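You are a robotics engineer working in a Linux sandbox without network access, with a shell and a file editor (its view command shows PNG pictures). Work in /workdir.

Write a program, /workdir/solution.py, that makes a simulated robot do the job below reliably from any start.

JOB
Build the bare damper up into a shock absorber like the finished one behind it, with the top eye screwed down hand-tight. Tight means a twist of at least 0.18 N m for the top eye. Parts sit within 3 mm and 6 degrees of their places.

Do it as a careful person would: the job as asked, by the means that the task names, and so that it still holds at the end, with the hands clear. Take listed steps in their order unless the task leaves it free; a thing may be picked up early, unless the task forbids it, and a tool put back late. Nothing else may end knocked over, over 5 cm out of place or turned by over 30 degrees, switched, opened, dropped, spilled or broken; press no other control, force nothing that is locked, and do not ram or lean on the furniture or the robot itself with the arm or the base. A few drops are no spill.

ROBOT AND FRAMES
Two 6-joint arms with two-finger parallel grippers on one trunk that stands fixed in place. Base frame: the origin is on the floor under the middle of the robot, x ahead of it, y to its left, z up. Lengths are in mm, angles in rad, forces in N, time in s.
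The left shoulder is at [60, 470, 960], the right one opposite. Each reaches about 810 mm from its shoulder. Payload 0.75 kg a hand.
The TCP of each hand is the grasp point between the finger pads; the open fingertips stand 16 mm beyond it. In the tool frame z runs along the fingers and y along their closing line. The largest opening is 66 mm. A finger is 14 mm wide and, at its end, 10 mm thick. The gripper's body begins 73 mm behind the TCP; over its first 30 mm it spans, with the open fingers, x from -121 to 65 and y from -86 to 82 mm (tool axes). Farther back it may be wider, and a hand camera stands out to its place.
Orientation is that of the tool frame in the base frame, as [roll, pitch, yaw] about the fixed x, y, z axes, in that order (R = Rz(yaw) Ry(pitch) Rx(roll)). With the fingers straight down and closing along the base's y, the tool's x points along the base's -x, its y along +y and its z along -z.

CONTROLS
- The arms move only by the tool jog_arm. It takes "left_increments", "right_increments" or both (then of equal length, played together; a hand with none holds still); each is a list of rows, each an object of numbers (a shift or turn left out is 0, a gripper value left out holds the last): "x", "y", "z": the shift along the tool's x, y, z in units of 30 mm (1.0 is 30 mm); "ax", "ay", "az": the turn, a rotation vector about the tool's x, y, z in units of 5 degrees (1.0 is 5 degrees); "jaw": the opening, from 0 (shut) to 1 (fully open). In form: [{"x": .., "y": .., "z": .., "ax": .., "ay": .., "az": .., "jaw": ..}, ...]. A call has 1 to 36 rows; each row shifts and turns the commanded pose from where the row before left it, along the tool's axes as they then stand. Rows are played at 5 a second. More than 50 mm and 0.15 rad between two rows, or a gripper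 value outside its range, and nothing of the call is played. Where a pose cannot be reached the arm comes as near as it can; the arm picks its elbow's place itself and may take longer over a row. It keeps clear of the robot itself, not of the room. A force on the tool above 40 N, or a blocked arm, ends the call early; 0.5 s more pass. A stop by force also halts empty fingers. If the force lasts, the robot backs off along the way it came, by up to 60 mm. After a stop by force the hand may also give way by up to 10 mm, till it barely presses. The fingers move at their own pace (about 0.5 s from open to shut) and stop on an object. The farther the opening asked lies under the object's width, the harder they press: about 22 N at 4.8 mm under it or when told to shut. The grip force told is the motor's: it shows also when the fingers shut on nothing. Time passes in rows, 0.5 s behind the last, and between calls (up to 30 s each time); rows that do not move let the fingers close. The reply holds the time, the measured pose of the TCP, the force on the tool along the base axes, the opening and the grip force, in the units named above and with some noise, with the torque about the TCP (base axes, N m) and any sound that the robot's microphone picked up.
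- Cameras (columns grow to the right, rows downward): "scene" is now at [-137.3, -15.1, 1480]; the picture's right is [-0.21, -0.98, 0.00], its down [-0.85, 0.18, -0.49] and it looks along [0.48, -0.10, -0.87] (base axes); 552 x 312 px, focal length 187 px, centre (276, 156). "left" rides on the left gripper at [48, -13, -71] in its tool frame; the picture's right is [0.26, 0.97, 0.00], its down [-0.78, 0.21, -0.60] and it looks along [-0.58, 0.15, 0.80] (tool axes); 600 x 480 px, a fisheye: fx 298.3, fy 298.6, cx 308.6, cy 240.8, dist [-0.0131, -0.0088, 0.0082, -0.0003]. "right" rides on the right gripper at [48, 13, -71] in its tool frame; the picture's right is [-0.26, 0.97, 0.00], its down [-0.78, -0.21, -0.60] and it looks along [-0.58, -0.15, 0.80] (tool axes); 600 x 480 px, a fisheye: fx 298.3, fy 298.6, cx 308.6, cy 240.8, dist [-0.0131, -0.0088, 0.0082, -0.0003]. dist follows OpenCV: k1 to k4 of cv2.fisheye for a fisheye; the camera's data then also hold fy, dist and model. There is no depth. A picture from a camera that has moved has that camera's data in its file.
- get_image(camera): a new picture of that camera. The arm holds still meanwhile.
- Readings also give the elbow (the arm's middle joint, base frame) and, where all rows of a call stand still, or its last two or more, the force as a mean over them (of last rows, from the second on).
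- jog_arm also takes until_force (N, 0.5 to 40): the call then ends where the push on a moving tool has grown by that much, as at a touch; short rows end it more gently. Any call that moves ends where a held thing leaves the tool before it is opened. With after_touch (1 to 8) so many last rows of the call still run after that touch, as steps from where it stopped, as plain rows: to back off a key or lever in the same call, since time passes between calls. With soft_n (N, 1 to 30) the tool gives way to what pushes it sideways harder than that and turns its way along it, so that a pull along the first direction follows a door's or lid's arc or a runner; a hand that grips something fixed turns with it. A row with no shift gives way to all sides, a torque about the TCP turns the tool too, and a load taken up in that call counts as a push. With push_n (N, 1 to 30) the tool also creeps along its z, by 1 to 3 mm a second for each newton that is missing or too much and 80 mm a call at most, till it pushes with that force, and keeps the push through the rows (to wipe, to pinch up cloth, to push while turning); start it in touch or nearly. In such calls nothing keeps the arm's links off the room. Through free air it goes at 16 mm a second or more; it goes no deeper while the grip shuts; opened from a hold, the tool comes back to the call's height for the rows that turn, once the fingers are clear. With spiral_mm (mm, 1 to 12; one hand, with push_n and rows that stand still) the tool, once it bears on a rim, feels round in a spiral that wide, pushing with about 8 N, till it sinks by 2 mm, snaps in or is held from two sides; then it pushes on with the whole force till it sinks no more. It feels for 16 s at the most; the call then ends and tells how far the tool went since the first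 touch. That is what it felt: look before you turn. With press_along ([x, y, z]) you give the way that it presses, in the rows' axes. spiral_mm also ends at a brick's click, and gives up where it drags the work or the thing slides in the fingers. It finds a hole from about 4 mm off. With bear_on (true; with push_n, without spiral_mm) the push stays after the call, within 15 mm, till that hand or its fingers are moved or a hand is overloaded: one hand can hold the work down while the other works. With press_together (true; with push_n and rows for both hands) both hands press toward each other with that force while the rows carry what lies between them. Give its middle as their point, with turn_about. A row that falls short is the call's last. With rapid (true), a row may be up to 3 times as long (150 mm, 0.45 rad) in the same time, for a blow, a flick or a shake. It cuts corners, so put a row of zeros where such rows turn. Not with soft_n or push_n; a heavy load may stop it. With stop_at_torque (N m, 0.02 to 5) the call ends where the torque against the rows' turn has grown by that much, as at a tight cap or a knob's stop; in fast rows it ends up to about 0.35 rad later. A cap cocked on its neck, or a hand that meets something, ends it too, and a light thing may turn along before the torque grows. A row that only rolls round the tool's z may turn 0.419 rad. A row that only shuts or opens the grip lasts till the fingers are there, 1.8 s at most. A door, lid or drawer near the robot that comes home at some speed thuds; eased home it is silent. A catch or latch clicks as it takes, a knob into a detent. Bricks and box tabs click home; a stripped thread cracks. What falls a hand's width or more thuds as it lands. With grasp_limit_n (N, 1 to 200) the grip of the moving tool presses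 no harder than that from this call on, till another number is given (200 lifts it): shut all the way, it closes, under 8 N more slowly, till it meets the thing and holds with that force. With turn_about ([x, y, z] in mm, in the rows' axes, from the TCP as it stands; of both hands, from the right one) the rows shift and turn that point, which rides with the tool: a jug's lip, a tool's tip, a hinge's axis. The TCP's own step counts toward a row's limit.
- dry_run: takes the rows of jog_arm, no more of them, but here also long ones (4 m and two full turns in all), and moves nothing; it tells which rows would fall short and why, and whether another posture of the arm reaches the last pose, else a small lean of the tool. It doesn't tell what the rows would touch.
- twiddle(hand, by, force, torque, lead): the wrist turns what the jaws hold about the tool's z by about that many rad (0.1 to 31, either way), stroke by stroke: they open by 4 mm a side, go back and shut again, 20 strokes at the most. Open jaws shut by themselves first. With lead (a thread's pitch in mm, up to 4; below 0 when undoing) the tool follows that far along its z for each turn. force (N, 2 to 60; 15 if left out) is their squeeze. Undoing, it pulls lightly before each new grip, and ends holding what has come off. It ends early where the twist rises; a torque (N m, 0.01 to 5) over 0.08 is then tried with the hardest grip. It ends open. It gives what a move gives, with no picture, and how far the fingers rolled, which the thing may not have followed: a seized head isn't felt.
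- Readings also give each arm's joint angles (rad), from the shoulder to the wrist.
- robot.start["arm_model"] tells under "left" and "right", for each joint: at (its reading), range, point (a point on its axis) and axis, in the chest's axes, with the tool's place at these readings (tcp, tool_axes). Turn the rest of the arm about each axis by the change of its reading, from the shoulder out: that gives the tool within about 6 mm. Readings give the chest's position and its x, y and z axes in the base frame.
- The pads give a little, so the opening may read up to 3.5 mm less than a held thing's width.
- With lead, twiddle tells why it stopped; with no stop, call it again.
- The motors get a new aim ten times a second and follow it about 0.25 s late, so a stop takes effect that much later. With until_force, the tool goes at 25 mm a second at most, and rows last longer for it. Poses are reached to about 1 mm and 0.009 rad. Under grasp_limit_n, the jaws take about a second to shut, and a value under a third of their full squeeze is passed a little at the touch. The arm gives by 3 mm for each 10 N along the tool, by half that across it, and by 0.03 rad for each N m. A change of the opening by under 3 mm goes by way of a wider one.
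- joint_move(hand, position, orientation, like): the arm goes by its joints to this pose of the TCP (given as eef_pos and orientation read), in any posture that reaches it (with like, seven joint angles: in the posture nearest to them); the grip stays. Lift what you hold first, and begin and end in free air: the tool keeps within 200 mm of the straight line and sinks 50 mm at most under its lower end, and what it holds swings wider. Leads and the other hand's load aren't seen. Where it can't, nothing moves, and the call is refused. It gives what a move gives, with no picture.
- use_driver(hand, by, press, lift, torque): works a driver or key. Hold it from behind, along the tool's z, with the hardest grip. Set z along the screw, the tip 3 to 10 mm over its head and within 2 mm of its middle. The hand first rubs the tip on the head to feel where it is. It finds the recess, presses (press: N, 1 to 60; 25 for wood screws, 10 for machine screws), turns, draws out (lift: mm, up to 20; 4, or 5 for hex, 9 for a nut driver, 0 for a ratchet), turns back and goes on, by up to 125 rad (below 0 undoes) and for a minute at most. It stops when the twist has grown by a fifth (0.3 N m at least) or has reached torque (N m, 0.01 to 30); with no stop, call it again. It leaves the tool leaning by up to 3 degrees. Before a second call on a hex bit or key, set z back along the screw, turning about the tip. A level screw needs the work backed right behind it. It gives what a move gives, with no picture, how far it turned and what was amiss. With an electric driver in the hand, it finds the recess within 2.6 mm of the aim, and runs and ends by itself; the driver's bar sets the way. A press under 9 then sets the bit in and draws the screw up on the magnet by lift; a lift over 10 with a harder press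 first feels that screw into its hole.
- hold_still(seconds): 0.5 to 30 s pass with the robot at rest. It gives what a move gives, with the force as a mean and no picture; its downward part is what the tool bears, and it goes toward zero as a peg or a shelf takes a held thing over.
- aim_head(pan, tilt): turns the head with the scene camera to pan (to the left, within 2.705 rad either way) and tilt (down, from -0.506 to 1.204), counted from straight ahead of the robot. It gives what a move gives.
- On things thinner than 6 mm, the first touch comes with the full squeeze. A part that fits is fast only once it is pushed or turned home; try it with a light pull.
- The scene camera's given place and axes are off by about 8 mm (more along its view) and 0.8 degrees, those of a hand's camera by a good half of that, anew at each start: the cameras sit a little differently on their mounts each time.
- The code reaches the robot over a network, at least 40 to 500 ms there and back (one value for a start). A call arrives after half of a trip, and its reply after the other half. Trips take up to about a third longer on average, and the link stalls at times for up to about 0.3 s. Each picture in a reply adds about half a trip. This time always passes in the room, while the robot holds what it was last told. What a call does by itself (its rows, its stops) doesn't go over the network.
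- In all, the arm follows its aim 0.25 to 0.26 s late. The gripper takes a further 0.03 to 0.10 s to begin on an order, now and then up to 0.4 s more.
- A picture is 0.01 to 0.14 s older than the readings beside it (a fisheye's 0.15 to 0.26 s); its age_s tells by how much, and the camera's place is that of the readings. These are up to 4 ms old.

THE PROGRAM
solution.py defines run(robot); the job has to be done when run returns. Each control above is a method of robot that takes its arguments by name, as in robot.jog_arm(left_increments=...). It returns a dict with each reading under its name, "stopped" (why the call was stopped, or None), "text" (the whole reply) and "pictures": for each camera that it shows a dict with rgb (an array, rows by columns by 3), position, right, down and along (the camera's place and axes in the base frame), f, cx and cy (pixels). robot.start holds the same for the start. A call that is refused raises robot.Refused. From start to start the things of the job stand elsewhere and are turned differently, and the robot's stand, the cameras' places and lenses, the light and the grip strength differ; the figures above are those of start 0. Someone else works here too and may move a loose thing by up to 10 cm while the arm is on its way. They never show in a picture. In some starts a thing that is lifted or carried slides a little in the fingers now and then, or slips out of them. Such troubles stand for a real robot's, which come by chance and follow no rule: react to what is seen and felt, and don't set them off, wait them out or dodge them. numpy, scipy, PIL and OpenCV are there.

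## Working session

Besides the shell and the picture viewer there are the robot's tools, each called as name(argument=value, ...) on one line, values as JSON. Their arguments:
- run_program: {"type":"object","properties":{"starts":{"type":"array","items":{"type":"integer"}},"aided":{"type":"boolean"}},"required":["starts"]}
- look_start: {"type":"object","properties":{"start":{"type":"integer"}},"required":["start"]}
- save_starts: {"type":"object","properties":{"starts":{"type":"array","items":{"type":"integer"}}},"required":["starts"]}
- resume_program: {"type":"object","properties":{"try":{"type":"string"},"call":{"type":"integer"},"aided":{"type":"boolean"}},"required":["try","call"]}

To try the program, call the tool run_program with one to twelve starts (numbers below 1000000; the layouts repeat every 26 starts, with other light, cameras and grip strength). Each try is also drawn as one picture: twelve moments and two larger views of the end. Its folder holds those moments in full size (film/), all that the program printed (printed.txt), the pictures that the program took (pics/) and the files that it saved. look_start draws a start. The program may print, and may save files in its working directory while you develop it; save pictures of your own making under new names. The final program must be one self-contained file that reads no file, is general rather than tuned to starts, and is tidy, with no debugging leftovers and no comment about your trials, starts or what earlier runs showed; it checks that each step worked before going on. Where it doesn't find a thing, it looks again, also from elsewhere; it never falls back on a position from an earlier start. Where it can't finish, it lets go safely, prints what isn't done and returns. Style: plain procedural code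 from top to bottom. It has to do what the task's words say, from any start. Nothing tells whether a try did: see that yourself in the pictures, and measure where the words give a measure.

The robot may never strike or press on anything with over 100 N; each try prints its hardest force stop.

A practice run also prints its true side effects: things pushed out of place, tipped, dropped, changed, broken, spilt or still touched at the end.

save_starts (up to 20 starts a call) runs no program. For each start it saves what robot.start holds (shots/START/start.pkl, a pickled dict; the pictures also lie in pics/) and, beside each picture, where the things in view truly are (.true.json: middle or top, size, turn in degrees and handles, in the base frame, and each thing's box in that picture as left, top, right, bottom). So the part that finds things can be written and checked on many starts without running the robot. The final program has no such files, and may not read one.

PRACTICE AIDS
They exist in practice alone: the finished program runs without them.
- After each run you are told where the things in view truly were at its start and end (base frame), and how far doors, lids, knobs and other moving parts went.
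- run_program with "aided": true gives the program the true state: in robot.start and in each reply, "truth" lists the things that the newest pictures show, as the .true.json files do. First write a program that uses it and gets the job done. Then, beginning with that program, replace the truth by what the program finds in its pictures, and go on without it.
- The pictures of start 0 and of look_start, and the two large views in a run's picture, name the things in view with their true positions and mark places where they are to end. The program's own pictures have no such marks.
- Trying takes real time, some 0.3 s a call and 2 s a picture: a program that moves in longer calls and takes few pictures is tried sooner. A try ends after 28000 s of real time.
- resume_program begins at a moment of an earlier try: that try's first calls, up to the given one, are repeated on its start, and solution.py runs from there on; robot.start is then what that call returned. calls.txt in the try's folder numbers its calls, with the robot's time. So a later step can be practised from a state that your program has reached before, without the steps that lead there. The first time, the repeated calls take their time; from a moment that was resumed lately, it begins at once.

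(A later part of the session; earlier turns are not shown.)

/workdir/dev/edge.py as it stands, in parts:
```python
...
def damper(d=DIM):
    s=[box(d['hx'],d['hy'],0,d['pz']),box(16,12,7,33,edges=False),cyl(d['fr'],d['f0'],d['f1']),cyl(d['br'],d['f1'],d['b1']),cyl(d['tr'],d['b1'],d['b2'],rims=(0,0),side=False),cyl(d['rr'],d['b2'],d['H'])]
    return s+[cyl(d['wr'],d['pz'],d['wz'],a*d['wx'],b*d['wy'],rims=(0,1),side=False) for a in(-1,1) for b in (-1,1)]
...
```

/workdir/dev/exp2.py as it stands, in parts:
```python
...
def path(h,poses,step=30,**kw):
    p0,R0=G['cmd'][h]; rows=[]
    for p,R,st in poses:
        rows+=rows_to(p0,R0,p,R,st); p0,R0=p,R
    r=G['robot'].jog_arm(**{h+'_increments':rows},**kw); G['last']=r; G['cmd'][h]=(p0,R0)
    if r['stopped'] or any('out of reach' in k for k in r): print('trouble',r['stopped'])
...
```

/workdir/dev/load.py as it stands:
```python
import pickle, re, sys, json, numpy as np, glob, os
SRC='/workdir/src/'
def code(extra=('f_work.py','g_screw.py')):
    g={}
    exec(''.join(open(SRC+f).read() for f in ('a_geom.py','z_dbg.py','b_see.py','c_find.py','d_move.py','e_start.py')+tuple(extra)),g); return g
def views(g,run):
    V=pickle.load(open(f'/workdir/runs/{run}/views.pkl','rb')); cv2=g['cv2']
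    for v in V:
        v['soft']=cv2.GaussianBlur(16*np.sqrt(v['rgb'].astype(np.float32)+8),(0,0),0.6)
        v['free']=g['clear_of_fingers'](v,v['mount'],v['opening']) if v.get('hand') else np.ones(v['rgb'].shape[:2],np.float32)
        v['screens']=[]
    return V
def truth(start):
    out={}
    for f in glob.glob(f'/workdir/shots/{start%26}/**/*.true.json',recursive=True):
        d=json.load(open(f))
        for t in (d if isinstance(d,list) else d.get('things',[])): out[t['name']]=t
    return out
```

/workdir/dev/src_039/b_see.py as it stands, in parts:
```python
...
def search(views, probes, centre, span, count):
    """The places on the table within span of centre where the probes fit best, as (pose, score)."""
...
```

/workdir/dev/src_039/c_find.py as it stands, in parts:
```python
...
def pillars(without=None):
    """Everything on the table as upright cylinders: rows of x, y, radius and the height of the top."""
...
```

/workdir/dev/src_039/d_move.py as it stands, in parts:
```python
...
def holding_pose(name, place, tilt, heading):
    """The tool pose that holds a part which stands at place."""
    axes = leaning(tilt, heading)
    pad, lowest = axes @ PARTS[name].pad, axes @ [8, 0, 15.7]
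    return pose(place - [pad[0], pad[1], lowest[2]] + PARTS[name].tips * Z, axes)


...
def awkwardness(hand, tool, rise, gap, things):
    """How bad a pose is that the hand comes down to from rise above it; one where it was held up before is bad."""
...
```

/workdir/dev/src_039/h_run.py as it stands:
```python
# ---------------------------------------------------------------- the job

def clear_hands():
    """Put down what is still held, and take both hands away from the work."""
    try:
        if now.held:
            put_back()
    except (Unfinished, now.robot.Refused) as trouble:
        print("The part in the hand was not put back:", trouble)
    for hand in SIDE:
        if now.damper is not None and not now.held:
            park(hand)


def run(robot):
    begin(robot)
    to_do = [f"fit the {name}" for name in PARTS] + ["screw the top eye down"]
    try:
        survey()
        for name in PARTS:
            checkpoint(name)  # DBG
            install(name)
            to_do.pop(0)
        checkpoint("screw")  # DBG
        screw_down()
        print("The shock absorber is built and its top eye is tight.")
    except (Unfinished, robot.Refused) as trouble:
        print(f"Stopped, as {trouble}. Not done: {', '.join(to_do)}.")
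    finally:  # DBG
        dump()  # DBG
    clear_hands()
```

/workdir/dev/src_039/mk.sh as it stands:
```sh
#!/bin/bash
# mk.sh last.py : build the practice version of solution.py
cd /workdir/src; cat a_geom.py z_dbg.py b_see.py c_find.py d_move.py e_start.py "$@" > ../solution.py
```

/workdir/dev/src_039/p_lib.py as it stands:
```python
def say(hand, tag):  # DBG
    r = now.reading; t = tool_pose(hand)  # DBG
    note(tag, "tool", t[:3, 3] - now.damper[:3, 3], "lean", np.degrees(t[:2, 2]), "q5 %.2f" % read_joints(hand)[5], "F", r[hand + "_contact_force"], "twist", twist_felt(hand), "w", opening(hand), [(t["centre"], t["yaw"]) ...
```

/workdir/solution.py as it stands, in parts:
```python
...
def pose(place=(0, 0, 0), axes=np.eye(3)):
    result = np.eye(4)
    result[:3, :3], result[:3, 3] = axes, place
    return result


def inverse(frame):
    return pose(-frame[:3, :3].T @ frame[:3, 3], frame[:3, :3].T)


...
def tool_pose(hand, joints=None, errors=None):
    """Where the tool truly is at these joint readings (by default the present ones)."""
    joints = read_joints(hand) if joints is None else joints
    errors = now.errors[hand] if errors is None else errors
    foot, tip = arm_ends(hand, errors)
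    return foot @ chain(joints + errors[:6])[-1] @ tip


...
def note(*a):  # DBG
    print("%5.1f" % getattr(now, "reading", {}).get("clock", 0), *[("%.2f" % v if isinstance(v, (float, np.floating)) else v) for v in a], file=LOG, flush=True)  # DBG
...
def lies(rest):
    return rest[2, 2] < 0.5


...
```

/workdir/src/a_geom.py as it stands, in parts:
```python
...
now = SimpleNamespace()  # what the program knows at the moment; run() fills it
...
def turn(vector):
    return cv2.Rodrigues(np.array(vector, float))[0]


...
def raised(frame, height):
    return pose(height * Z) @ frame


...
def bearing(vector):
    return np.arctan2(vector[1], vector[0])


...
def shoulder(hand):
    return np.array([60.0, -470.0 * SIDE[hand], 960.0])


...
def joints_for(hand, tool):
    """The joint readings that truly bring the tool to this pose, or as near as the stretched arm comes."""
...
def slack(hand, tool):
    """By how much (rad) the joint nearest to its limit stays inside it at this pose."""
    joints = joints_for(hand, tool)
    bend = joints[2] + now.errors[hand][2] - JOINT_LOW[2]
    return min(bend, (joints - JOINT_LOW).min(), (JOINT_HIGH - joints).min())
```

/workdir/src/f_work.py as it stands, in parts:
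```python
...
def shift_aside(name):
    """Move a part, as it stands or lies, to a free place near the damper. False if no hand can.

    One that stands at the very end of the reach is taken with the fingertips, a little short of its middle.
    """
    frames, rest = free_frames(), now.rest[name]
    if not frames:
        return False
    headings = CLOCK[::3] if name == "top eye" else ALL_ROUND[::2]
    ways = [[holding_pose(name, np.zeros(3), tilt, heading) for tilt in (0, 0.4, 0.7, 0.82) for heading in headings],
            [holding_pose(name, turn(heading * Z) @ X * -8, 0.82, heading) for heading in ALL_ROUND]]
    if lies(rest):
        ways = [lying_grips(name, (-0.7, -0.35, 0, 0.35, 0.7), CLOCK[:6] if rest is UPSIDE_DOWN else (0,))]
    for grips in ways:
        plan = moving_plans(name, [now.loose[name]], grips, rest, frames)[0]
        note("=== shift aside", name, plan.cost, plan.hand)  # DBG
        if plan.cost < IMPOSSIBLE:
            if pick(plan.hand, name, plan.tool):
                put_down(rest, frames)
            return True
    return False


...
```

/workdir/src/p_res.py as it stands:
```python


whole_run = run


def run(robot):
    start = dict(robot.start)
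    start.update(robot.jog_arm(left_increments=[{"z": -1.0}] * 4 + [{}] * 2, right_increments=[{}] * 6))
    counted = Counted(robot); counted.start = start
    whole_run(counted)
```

```bash
cd /workdir; grep -v truth runs/043_start140/log.txt | tail -12 | cut -c1-200; cat > dev/t41.py <<'E'
import sys; sys.path.insert(0,'/workdir/dev')
from load import *
g=code(); globals().update({k:v for k,v in g.items() if not k.startswith('__') and k not in('code','views')})
n,state=pickle.load(open('runs/043_start140/state_collar.pkl','rb')); vars(now).update(state)
print(now.errors['left'], now.damper[:3,3], now.loose['collar'][:3,3])
for hand in ('left',):
    f=now.loose['collar']; place=f[:3,3]; out=bearing(place-shoulder(hand)-now.errors[hand][6:9])
    print(hand,'D',np.linalg.norm((place-shoulder(hand)-now.errors[hand][6:9])[:2]))
    for tilt in (0.78,0.82,0.86):
      for short in (8,10):
        for dh in (-0.1,0,0.1):
            tool=holding_pose('collar',place-short*turn((out+dh)*Z)@X,tilt,out+dh)
            print('  ',tilt,short,dh,joints_for(hand,tool),joints_for(hand,raised(tool,45)),'slack %.3f %.3f'%(slack(hand,tool),slack(hand,raised(tool,45))),'%.1f'%awkwardness(hand,tool,45,66,pillars('collar')))
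E
python3 dev/t41.py
```

```text
177.7   candidate bump stop 1.00 [ 506.43 -160.22  730.66] 0.46 0.84 0.83
177.7   candidate cap 1.00 [313.16  66.91 729.73] 0.02 1.27 0.80
177.7   candidate collar 1.00 [313.2   66.63 739.44] 1.48 1.05 0.11
177.7   candidate collar 1.00 [679.88 103.74 728.31] 0.14 1.03 0.73
177.7   candidate top eye 1.00 [337.62 -69.37 729.35] 77.03 0.97 0.71
177.7   candidate top eye 1.00 [322.24  59.6  726.75] 0.08 0.83 0.21
177.7   candidate top eye 1.00 [ 251.31 -298.49  728.43] 92.61 0.71 0.38
177.7 checkpoint collar call 24
177.7 === plan collar 2000.45 right 12.00 0.14
177.7 === shift aside collar 2000.03 right
177.7 === shift aside collar 1008.00 left
177.7   route right 875 87.19
[  0.05   0.02  -0.02   0.02   0.03   0.05 -20.89  -7.69   1.69   0.    -0.01   0.21  -0.23  -0.14  -0.    -0.  ] [381.   6. 730.] [679.88 103.74 730.  ]
left D 734.2728394598158
   0.78 8 -0.1 [-0.53  1.24  0.71 -0.25  0.4   0.24] [-0.53  1.14  0.76 -0.23  0.45  0.22] slack -0.025 0.076 1005.0
   0.78 8 0 [-0.56  1.23  0.72 -0.04  0.38 -0.04] [-0.55  1.13  0.77 -0.03  0.43 -0.04] slack -0.018 0.083 1004.4
   0.78 8 0.1 [-0.58  1.24  0.71  0.18  0.4  -0.33] [-0.58  1.14  0.76  0.16  0.45 -0.3 ] slack -0.024 0.078 1004.4
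   0.78 10 -0.1 [-0.53  1.23  0.74 -0.26  0.39  0.25] [-0.53  1.13  0.79 -0.23  0.44  0.22] slack -0.013 0.088 1004.8
   0.78 10 0 [-0.56  1.22  0.75 -0.04  0.37 -0.04] [-0.55  1.12  0.8  -0.03  0.42 -0.04] slack -0.006 0.094 1004.2
   0.78 10 0.1 [-0.58  1.23  0.74  0.19  0.39 -0.33] [-0.58  1.13  0.79  0.16  0.44 -0.31] slack -0.011 0.089 1004.2
   0.82 8 -0.1 [-0.53  1.22  0.77 -0.31  0.32  0.31] [-0.53  1.12  0.83 -0.28  0.37  0.27] slack -0.005 0.097 1005.9
   0.82 8 0 [-0.56  1.21  0.79 -0.04  0.3  -0.04] [-0.55  1.11  0.84 -0.04  0.35 -0.04] slack 0.001 0.100 5.3
   0.82 8 0.1 [-0.58  1.22  0.78  0.24  0.32 -0.39] [-0.58  1.12  0.83  0.2   0.37 -0.35] slack -0.004 0.099 1005.3
   0.82 10 -0.1 [-0.53  1.21  0.8  -0.32  0.31  0.32] [-0.53  1.11  0.85 -0.28  0.36  0.28] slack 0.006 0.108 5.7
   0.82 10 0 [-0.56  1.2   0.81 -0.04  0.29 -0.04] [-0.55  1.1   0.86 -0.04  0.34 -0.04] slack 0.012 0.089 5.1
   0.82 10 0.1 [-0.58  1.21  0.8   0.25  0.31 -0.4 ] [-0.58  1.11  0.85  0.21  0.36 -0.36] slack 0.007 0.108 5.1
   0.86 8 -0.1 [-0.53  1.21  0.83 -0.41  0.25  0.4 ] [-0.53  1.1   0.88 -0.35  0.3   0.34] slack -0.001 0.048 1007.5
   0.86 8 0 [-0.56  1.2   0.84 -0.05  0.22 -0.03] [-0.55  1.1   0.89 -0.04  0.27 -0.03] slack -0.031 0.021 1007.1
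   0.86 8 0.1 [-0.58  1.2   0.83  0.32  0.24 -0.47] [-0.58  1.1   0.88  0.27  0.29 -0.42] slack -0.006 0.043 1007.1
   0.86 10 -0.1 [-0.53  1.2   0.85 -0.42  0.24  0.42] [-0.53  1.09  0.9  -0.36  0.29  0.35] slack -0.011 0.038 1007.5
   0.86 10 0 [-0.56  1.19  0.86 -0.05  0.21 -0.03] [-0.55  1.09  0.91 -0.04  0.26 -0.03] slack -0.042 0.011 1007.1
   0.86 10 0.1 [-0.58  1.19  0.85  0.34  0.23 -0.49] [-0.58  1.09  0.9   0.28  0.28 -0.43] slack -0.016 0.033 1007.0
```

```bash
cd /workdir/src; sed -i 's/turn(heading \* Z) @ X \* -8, 0.82/turn(heading * Z) @ X * -11, 0.82/' f_work.py; grep -n "X \* -11" f_work.py; ./mk.sh f_work.py g_screw.py p_lib.py h_run.py p_res.py; python3 -m py_compile ../solution.py
```

```text
179:            [holding_pose(name, turn(heading * Z) @ X * -11, 0.82, heading) for heading in ALL_ROUND]]
```

resume_program(try="039_start140", call=33, aided=true)

```text
start 140: the program ran to its end; ended at 676 s after 206 calls; force stops 0; side effects: none; picture: runs/044_start140/film.png
truly, at the start (base frame, mm): spring collar middle [596.0, 116.0, 739.0], turned 11.0 degrees; yellow bump stop middle [494.0, -172.0, 741.0], turned -109.0 degrees; red shock spring middle [472.0, 72.0, 787.0], turned -57.0 degrees; black spring cap middle [316.0, 64.0, 739.0], turned -138.0 degrees; top eye middle [332.0, -72.0, 754.0], turned -108.0 degrees; silver gear shaft middle [420.0, -365.0, 777.0], turned 90.0 degrees; small red-sealed bearing middle [335.0, -365.0, 742.0], turned 90.0 degrees
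truly, at the end (base frame, mm): spring collar middle [380.0, 0.0, 783.0], turned -89.0 degrees; yellow bump stop middle [380.0, 0.0, 856.0], turned -65.0 degrees; red shock spring middle [380.0, -1.0, 839.0], turned -68.0 degrees; black spring cap middle [380.0, 0.0, 900.0], turned 178.0 degrees; top eye middle [380.0, 0.0, 933.0], turned 177.0 degrees; brown gear shaft middle [420.0, -429.0, 777.0], turned 90.0 degrees; silver gear shaft middle [420.0, -365.0, 777.0], turned 90.0 degrees; large red-sealed bearing middle [335.0, -429.0, 744.0], turned 90.0 degrees; small red-sealed bearing middle [335.0, -365.0, 742.0], turned 90.0 degrees; shaft block middle [375.0, -397.0, 742.0], turned -90.0 degrees; small silver gear middle [545.0, -470.0, 740.0], turned 70.0 degrees; medium brown gear middle [545.0, -385.0, 740.0], turned -120.0 degrees
The top eye stands a twist of 0.46 N m.
The shock absorber is built and its top eye is tight.
```

```bash
cd /workdir; grep -v truth runs/044_start140/log.txt | sed -n '/checkpoint collar/,+28p' | cut -c1-170; cd src; cat > p_slid.py <<'E'


rng = np.random.default_rng()
real_pick, done = pick, set()
SLID = {"collar": (8, 12), "bump stop": (8, 12), "spring": (15, 26), "cap": (6, 9), "top eye": (10, 18)}


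def pick(hand, name, planned):
    if name in done or lies(now.rest[name]):
        return real_pick(hand, name, planned)
    s = rng.uniform(*SLID[name])
    if not real_pick(hand, name, raised(planned, s)):
        return False
    done.add(name); tool = tool_pose(hand)
    now.held.pose = inverse(tool) @ raised(tool @ now.held.pose, s); now.held.taken = now.held.pose.copy()
    print("as if slid", name, round(s)); note("AS IF SLID", name, s)
    return True
E
./mk.sh f_work.py g_screw.py p_lib.py h_run.py p_slid.py; python3 -m py_compile ../solution.py
```

```text
177.9 checkpoint collar call 24
177.9 === plan collar 2000.45 right 12.00 0.10
177.9 === shift aside collar 2000.03 right
177.9 === shift aside collar 7.79 left
177.9 head: spring [15. -3.  0.] 1.31 1.59
177.9 head: spring [-15.  -9.   0.] 1.13 1.59
177.9 head: spring [51.  0.  0.] 1.05 1.59
177.9   route right 875 87.07
198.4   route left 875 73.15
205.8 head: spring [12. -6.  0.] 1.29 1.59
205.8 head: spring [-18.  -9.   0.] 1.12 1.59
205.8 head: spring [51.  0.  0.] 1.06 1.59
205.8 picture 9 left
205.8 close look collar [-5.67  3.76 -0.6   0.    0.   -0.11] 0.63
205.8   candidate collar 1.00 [674.09 107.91 729.41] -0.14 1.09 0.63
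205.8   candidate collar -1.00 [671.85 108.63 730.59] -4.30 0.83 0.40
209.5 came down to -3.02
209.5 picture 10 left
209.5 close look collar [ 0.49  0.45  0.1   0.    0.   -0.86] 0.60
209.5   candidate collar 1.00 [674.58 108.37 729.5 ] -0.87 0.90 0.60
209.5   candidate collar 1.00 [717.6   95.6  725.31] -0.09 0.87 0.31
209.5   candidate collar -1.00 [682.54 105.05 727.08] 3.40 0.64 0.27
209.5   candidate collar -1.00 [699.09 104.94 731.53] 0.37 0.61 0.28
212.0 came down to -0.42
213.6 came down to 0.90
215.3 gripped collar 49.40 33.60
215.3   route left 975 38.67
234.6 === plan collar 0.81 left 12.00 -96.00
234.6 head: spring [15. -3.  0.] 1.30 1.59
```

run_program(starts=[1,6,12,16,21,25], aided=true)

```text
start 1: the program ran to its end; ended at 730 s after 261 calls; force stops 0; side effects: none; picture: runs/045_start1/film.png
truly, at the start (base frame, mm): spring collar middle [306.0, 112.0, 739.0], turned 62.0 degrees; yellow bump stop middle [525.0, -44.0, 741.0], turned 157.0 degrees; red shock spring middle [531.0, 98.0, 787.0], turned 46.0 degrees; black spring cap middle [402.0, -145.0, 739.0], turned -100.0 degrees; top eye middle [309.0, -126.0, 754.0], turned -118.0 degrees
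truly, at the end (base frame, mm): spring collar middle [380.0, -50.0, 783.0], turned 88.0 degrees; yellow bump stop middle [380.0, -50.0, 856.0], turned 161.0 degrees; red shock spring middle [380.0, -51.0, 839.0], turned 6.0 degrees; black spring cap middle [380.0, -50.0, 900.0], turned 47.0 degrees; top eye middle [380.0, -50.0, 933.0], turned -76.0 degrees; silver gear shaft middle [420.0, -415.0, 777.0], turned 90.0 degrees; brown gear shaft middle [420.0, -479.0, 777.0], turned 90.0 degrees; small red-sealed bearing middle [335.0, -415.0, 742.0], turned 90.0 degrees; large red-sealed bearing middle [335.0, -479.0, 744.0], turned 90.0 degrees; shaft block middle [375.0, -447.0, 742.0], turned -90.0 degrees; medium brown gear middle [545.0, -435.0, 740.0], turned -120.0 degrees
as if slid collar 9
as if slid bump stop 11
as if slid spring 16
as if slid cap 8
as if slid top eye 13
The top eye stands a twist of 0.46 N m.
The shock absorber is built and its top eye is tight.

start 6: the program ran to its end; ended at 711 s after 252 calls; force stops 0; side effects: none; picture: runs/045_start6/film.png
truly, at the start (base frame, mm): spring collar middle [383.0, 45.0, 739.0], turned 56.0 degrees; yellow bump stop middle [567.0, -71.0, 741.0], turned -123.0 degrees; red shock spring middle [469.0, 48.0, 787.0], turned -41.0 degrees; black spring cap middle [412.0, -204.0, 739.0], turned 170.0 degrees; top eye middle [347.0, -31.0, 754.0], turned -102.0 degrees; silver gear shaft middle [470.0, -415.0, 777.0], turned 90.0 degrees; small red-sealed bearing middle [385.0, -415.0, 742.0], turned 90.0 degrees; brown gear shaft middle [470.0, -479.0, 777.0], turned 90.0 degrees; shaft block middle [425.0, -447.0, 742.0], turned -90.0 degrees; large red-sealed bearing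 middle [385.0, -479.0, 744.0], turned 90.0 degrees
truly, at the end (base frame, mm): spring collar middle [430.0, -50.0, 783.0], turned 60.0 degrees; yellow bump stop middle [430.0, -50.0, 856.0], turned -100.0 degrees; red shock spring middle [431.0, -51.0, 839.0], turned 49.0 degrees; black spring cap middle [430.0, -50.0, 900.0], turned 172.0 degrees; top eye middle [430.0, -50.0, 933.0], turned -72.0 degrees; silver gear shaft middle [470.0, -415.0, 777.0], turned 90.0 degrees; brown gear shaft middle [470.0, -479.0, 777.0], turned 90.0 degrees; large red-sealed bearing middle [385.0, -479.0, 744.0], turned 90.0 degrees; small red-sealed bearing middle [385.0, -415.0, 742.0], turned 90.0 degrees; shaft block middle [425.0, -447.0, 742.0], turned -90.0 degrees; medium brown gear middle [595.0, -435.0, 740.0], turned -120.0 degrees; small silver gear middle [595.0, -520.0, 740.0], turned 70.0 degrees
as if slid collar 11
as if slid bump stop 11
as if slid spring 25
as if slid cap 7
as if slid top eye 18
The top eye stands a twist of 0.45 N m.
The shock absorber is built and its top eye is tight.

start 12: the program ran to its end; ended at 723 s after 277 calls; force stops 0; side effects: none; picture: runs/045_start12/film.png
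truly, at the start (base frame, mm): spring collar middle [558.0, -139.0, 739.0], turned 63.0 degrees; yellow bump stop middle [431.0, -298.0, 741.0], turned 6.0 degrees; red shock spring middle [560.0, 40.0, 787.0], turned -116.0 degrees; black spring cap middle [355.0, -379.0, 739.0], turned -55.0 degrees; top eye middle [341.0, -166.0, 754.0], turned 6.0 degrees; silver gear shaft middle [470.0, -515.0, 777.0], turned 90.0 degrees; small red-sealed bearing middle [385.0, -515.0, 742.0], turned 90.0 degrees; brown gear shaft middle [470.0, -579.0, 777.0], turned 90.0 degrees; shaft block middle [425.0, -547.0, 742.0], turned -90.0 degrees
truly, at the end (base frame, mm): spring collar middle [430.0, -149.0, 783.0], turned 56.0 degrees; yellow bump stop middle [430.0, -150.0, 856.0], turned 36.0 degrees; red shock spring middle [430.0, -149.0, 839.0], turned 154.0 degrees; black spring cap middle [430.0, -150.0, 900.0], turned -36.0 degrees; top eye middle [430.0, -150.0, 933.0], turned 11.0 degrees; silver gear shaft middle [470.0, -515.0, 777.0], turned 90.0 degrees; small red-sealed bearing middle [385.0, -515.0, 742.0], turned 90.0 degrees; brown gear shaft middle [470.0, -579.0, 777.0], turned 90.0 degrees; large red-sealed bearing middle [385.0, -579.0, 744.0], turned 90.0 degrees; shaft block middle [425.0, -547.0, 742.0], turned -90.0 degrees
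as if slid collar 12
as if slid bump stop 9
as if slid spring 18
as if slid cap 6
as if slid top eye 14
The top eye stands a twist of 0.43 N m.
The shock absorber is built and its top eye is tight.

start 16: the program ran to its end; ended at 806 s after 277 calls; force stops 0; side effects: none; picture: runs/045_start16/film.png
truly, at the start (base frame, mm): spring collar middle [408.0, -259.0, 739.0], turned -21.0 degrees; yellow bump stop middle [442.0, -92.0, 741.0], turned 54.0 degrees; red shock spring middle [406.0, -31.0, 787.0], turned -85.0 degrees; black spring cap middle [512.0, -190.0, 739.0], turned -133.0 degrees; top eye middle [600.0, -97.0, 754.0], turned 124.0 degrees
truly, at the end (base frame, mm): spring collar middle [330.0, -200.0, 783.0], turned 121.0 degrees; yellow bump stop middle [330.0, -200.0, 856.0], turned -13.0 degrees; red shock spring middle [330.0, -200.0, 839.0], turned -91.0 degrees; black spring cap middle [330.0, -200.0, 900.0], turned -127.0 degrees; top eye middle [330.0, -200.0, 933.0], turned 104.0 degrees; silver gear shaft middle [370.0, -565.0, 777.0], turned 90.0 degrees; brown gear shaft middle [370.0, -629.0, 777.0], turned 90.0 degrees; small red-sealed bearing middle [285.0, -565.0, 742.0], turned 90.0 degrees; shaft block middle [325.0, -597.0, 742.0], turned -90.0 degrees; large red-sealed bearing middle [285.0, -629.0, 744.0], turned 90.0 degrees; medium brown gear middle [495.0, -585.0, 740.0], turned -120.0 degrees
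as if slid collar 10
as if slid bump stop 10
as if slid spring 19
as if slid cap 8
as if slid top eye 16
The top eye stands a twist of 0.44 N m.
The shock absorber is built and its top eye is tight.

start 21: the program ran to its end; ended at 1083 s after 340 calls; force stops 0; side effects: none; picture: runs/045_start21/film.png
truly, at the start (base frame, mm): spring collar middle [353.0, 41.0, 739.0], turned 175.0 degrees; yellow bump stop middle [364.0, -184.0, 741.0], turned -158.0 degrees; red shock spring middle [505.0, 23.0, 787.0], turned -150.0 degrees; black spring cap middle [359.0, -253.0, 739.0], turned 38.0 degrees; top eye middle [441.0, 50.0, 754.0], turned -80.0 degrees; silver gear shaft middle [470.0, -465.0, 777.0], turned 90.0 degrees; small red-sealed bearing middle [385.0, -465.0, 742.0], turned 90.0 degrees; shaft block middle [425.0, -497.0, 742.0], turned -90.0 degrees; brown gear shaft middle [470.0, -529.0, 777.0], turned 90.0 degrees; large red-sealed bearing middle [385.0, -529.0, 744.0], turned 90.0 degrees
truly, at the end (base frame, mm): spring collar middle [430.0, -100.0, 783.0], turned 162.0 degrees; yellow bump stop middle [430.0, -100.0, 856.0], turned 145.0 degrees; red shock spring middle [431.0, -101.0, 839.0], turned -137.0 degrees; black spring cap middle [430.0, -100.0, 900.0], turned -3.0 degrees; top eye middle [430.0, -100.0, 933.0], turned 176.0 degrees; silver gear shaft middle [470.0, -465.0, 777.0], turned 90.0 degrees; small red-sealed bearing middle [385.0, -465.0, 742.0], turned 90.0 degrees; brown gear shaft middle [470.0, -529.0, 777.0], turned 90.0 degrees; large red-sealed bearing middle [385.0, -529.0, 744.0], turned 90.0 degrees; shaft block middle [425.0, -497.0, 742.0], turned -90.0 degrees
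as if slid collar 9
as if slid bump stop 9
as if slid spring 25
Looking again, as the right hand is held up on its way.
Looking again, as the right hand is held up on its way.
Looking again, as the right hand is held up on its way.
as if slid cap 9
as if slid top eye 13
The top eye stands a twist of 0.51 N m.
The shock absorber is built and its top eye is tight.

start 25: the program ran to its end; ended at 1039 s after 345 calls; force stops 0; side effects: none; picture: runs/045_start25/film.png
truly, at the start (base frame, mm): spring collar middle [349.0, -223.0, 739.0], turned 43.0 degrees; yellow bump stop middle [471.0, -155.0, 741.0], turned 156.0 degrees; red shock spring middle [563.0, -11.0, 787.0], turned -92.0 degrees; black spring cap middle [481.0, -259.0, 739.0], turned 104.0 degrees; top eye middle [391.0, 45.0, 754.0], turned -22.0 degrees; silver gear shaft middle [420.0, -465.0, 777.0], turned 90.0 degrees; brown gear shaft middle [420.0, -529.0, 777.0], turned 90.0 degrees; small red-sealed bearing middle [335.0, -465.0, 742.0], turned 90.0 degrees; shaft block middle [375.0, -497.0, 742.0], turned -90.0 degrees; large red-sealed bearing middle [335.0, -529.0, 744.0], turned 90.0 degrees; medium brown gear middle [545.0, -485.0, 740.0], turned -120.0 degrees
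truly, at the end (base frame, mm): spring collar middle [381.0, -100.0, 783.0], turned 40.0 degrees; yellow bump stop middle [380.0, -100.0, 856.0], turned -167.0 degrees; red shock spring middle [381.0, -100.0, 839.0], turned -13.0 degrees; black spring cap middle [380.0, -100.0, 900.0], turned 165.0 degrees; top eye middle [380.0, -100.0, 933.0], turned -77.0 degrees; silver gear shaft middle [420.0, -465.0, 777.0], turned 90.0 degrees; brown gear shaft middle [420.0, -529.0, 777.0], turned 90.0 degrees; small red-sealed bearing middle [335.0, -465.0, 742.0], turned 90.0 degrees; large red-sealed bearing middle [335.0, -529.0, 744.0], turned 90.0 degrees; shaft block middle [375.0, -497.0, 742.0], turned -90.0 degrees; medium brown gear middle [545.0, -485.0, 740.0], turned -120.0 degrees
as if slid collar 11
as if slid bump stop 12
as if slid spring 20
as if slid cap 9
as if slid top eye 15
The top eye stands a twist of 0.47 N m.
The shock absorber is built and its top eye is tight.
```

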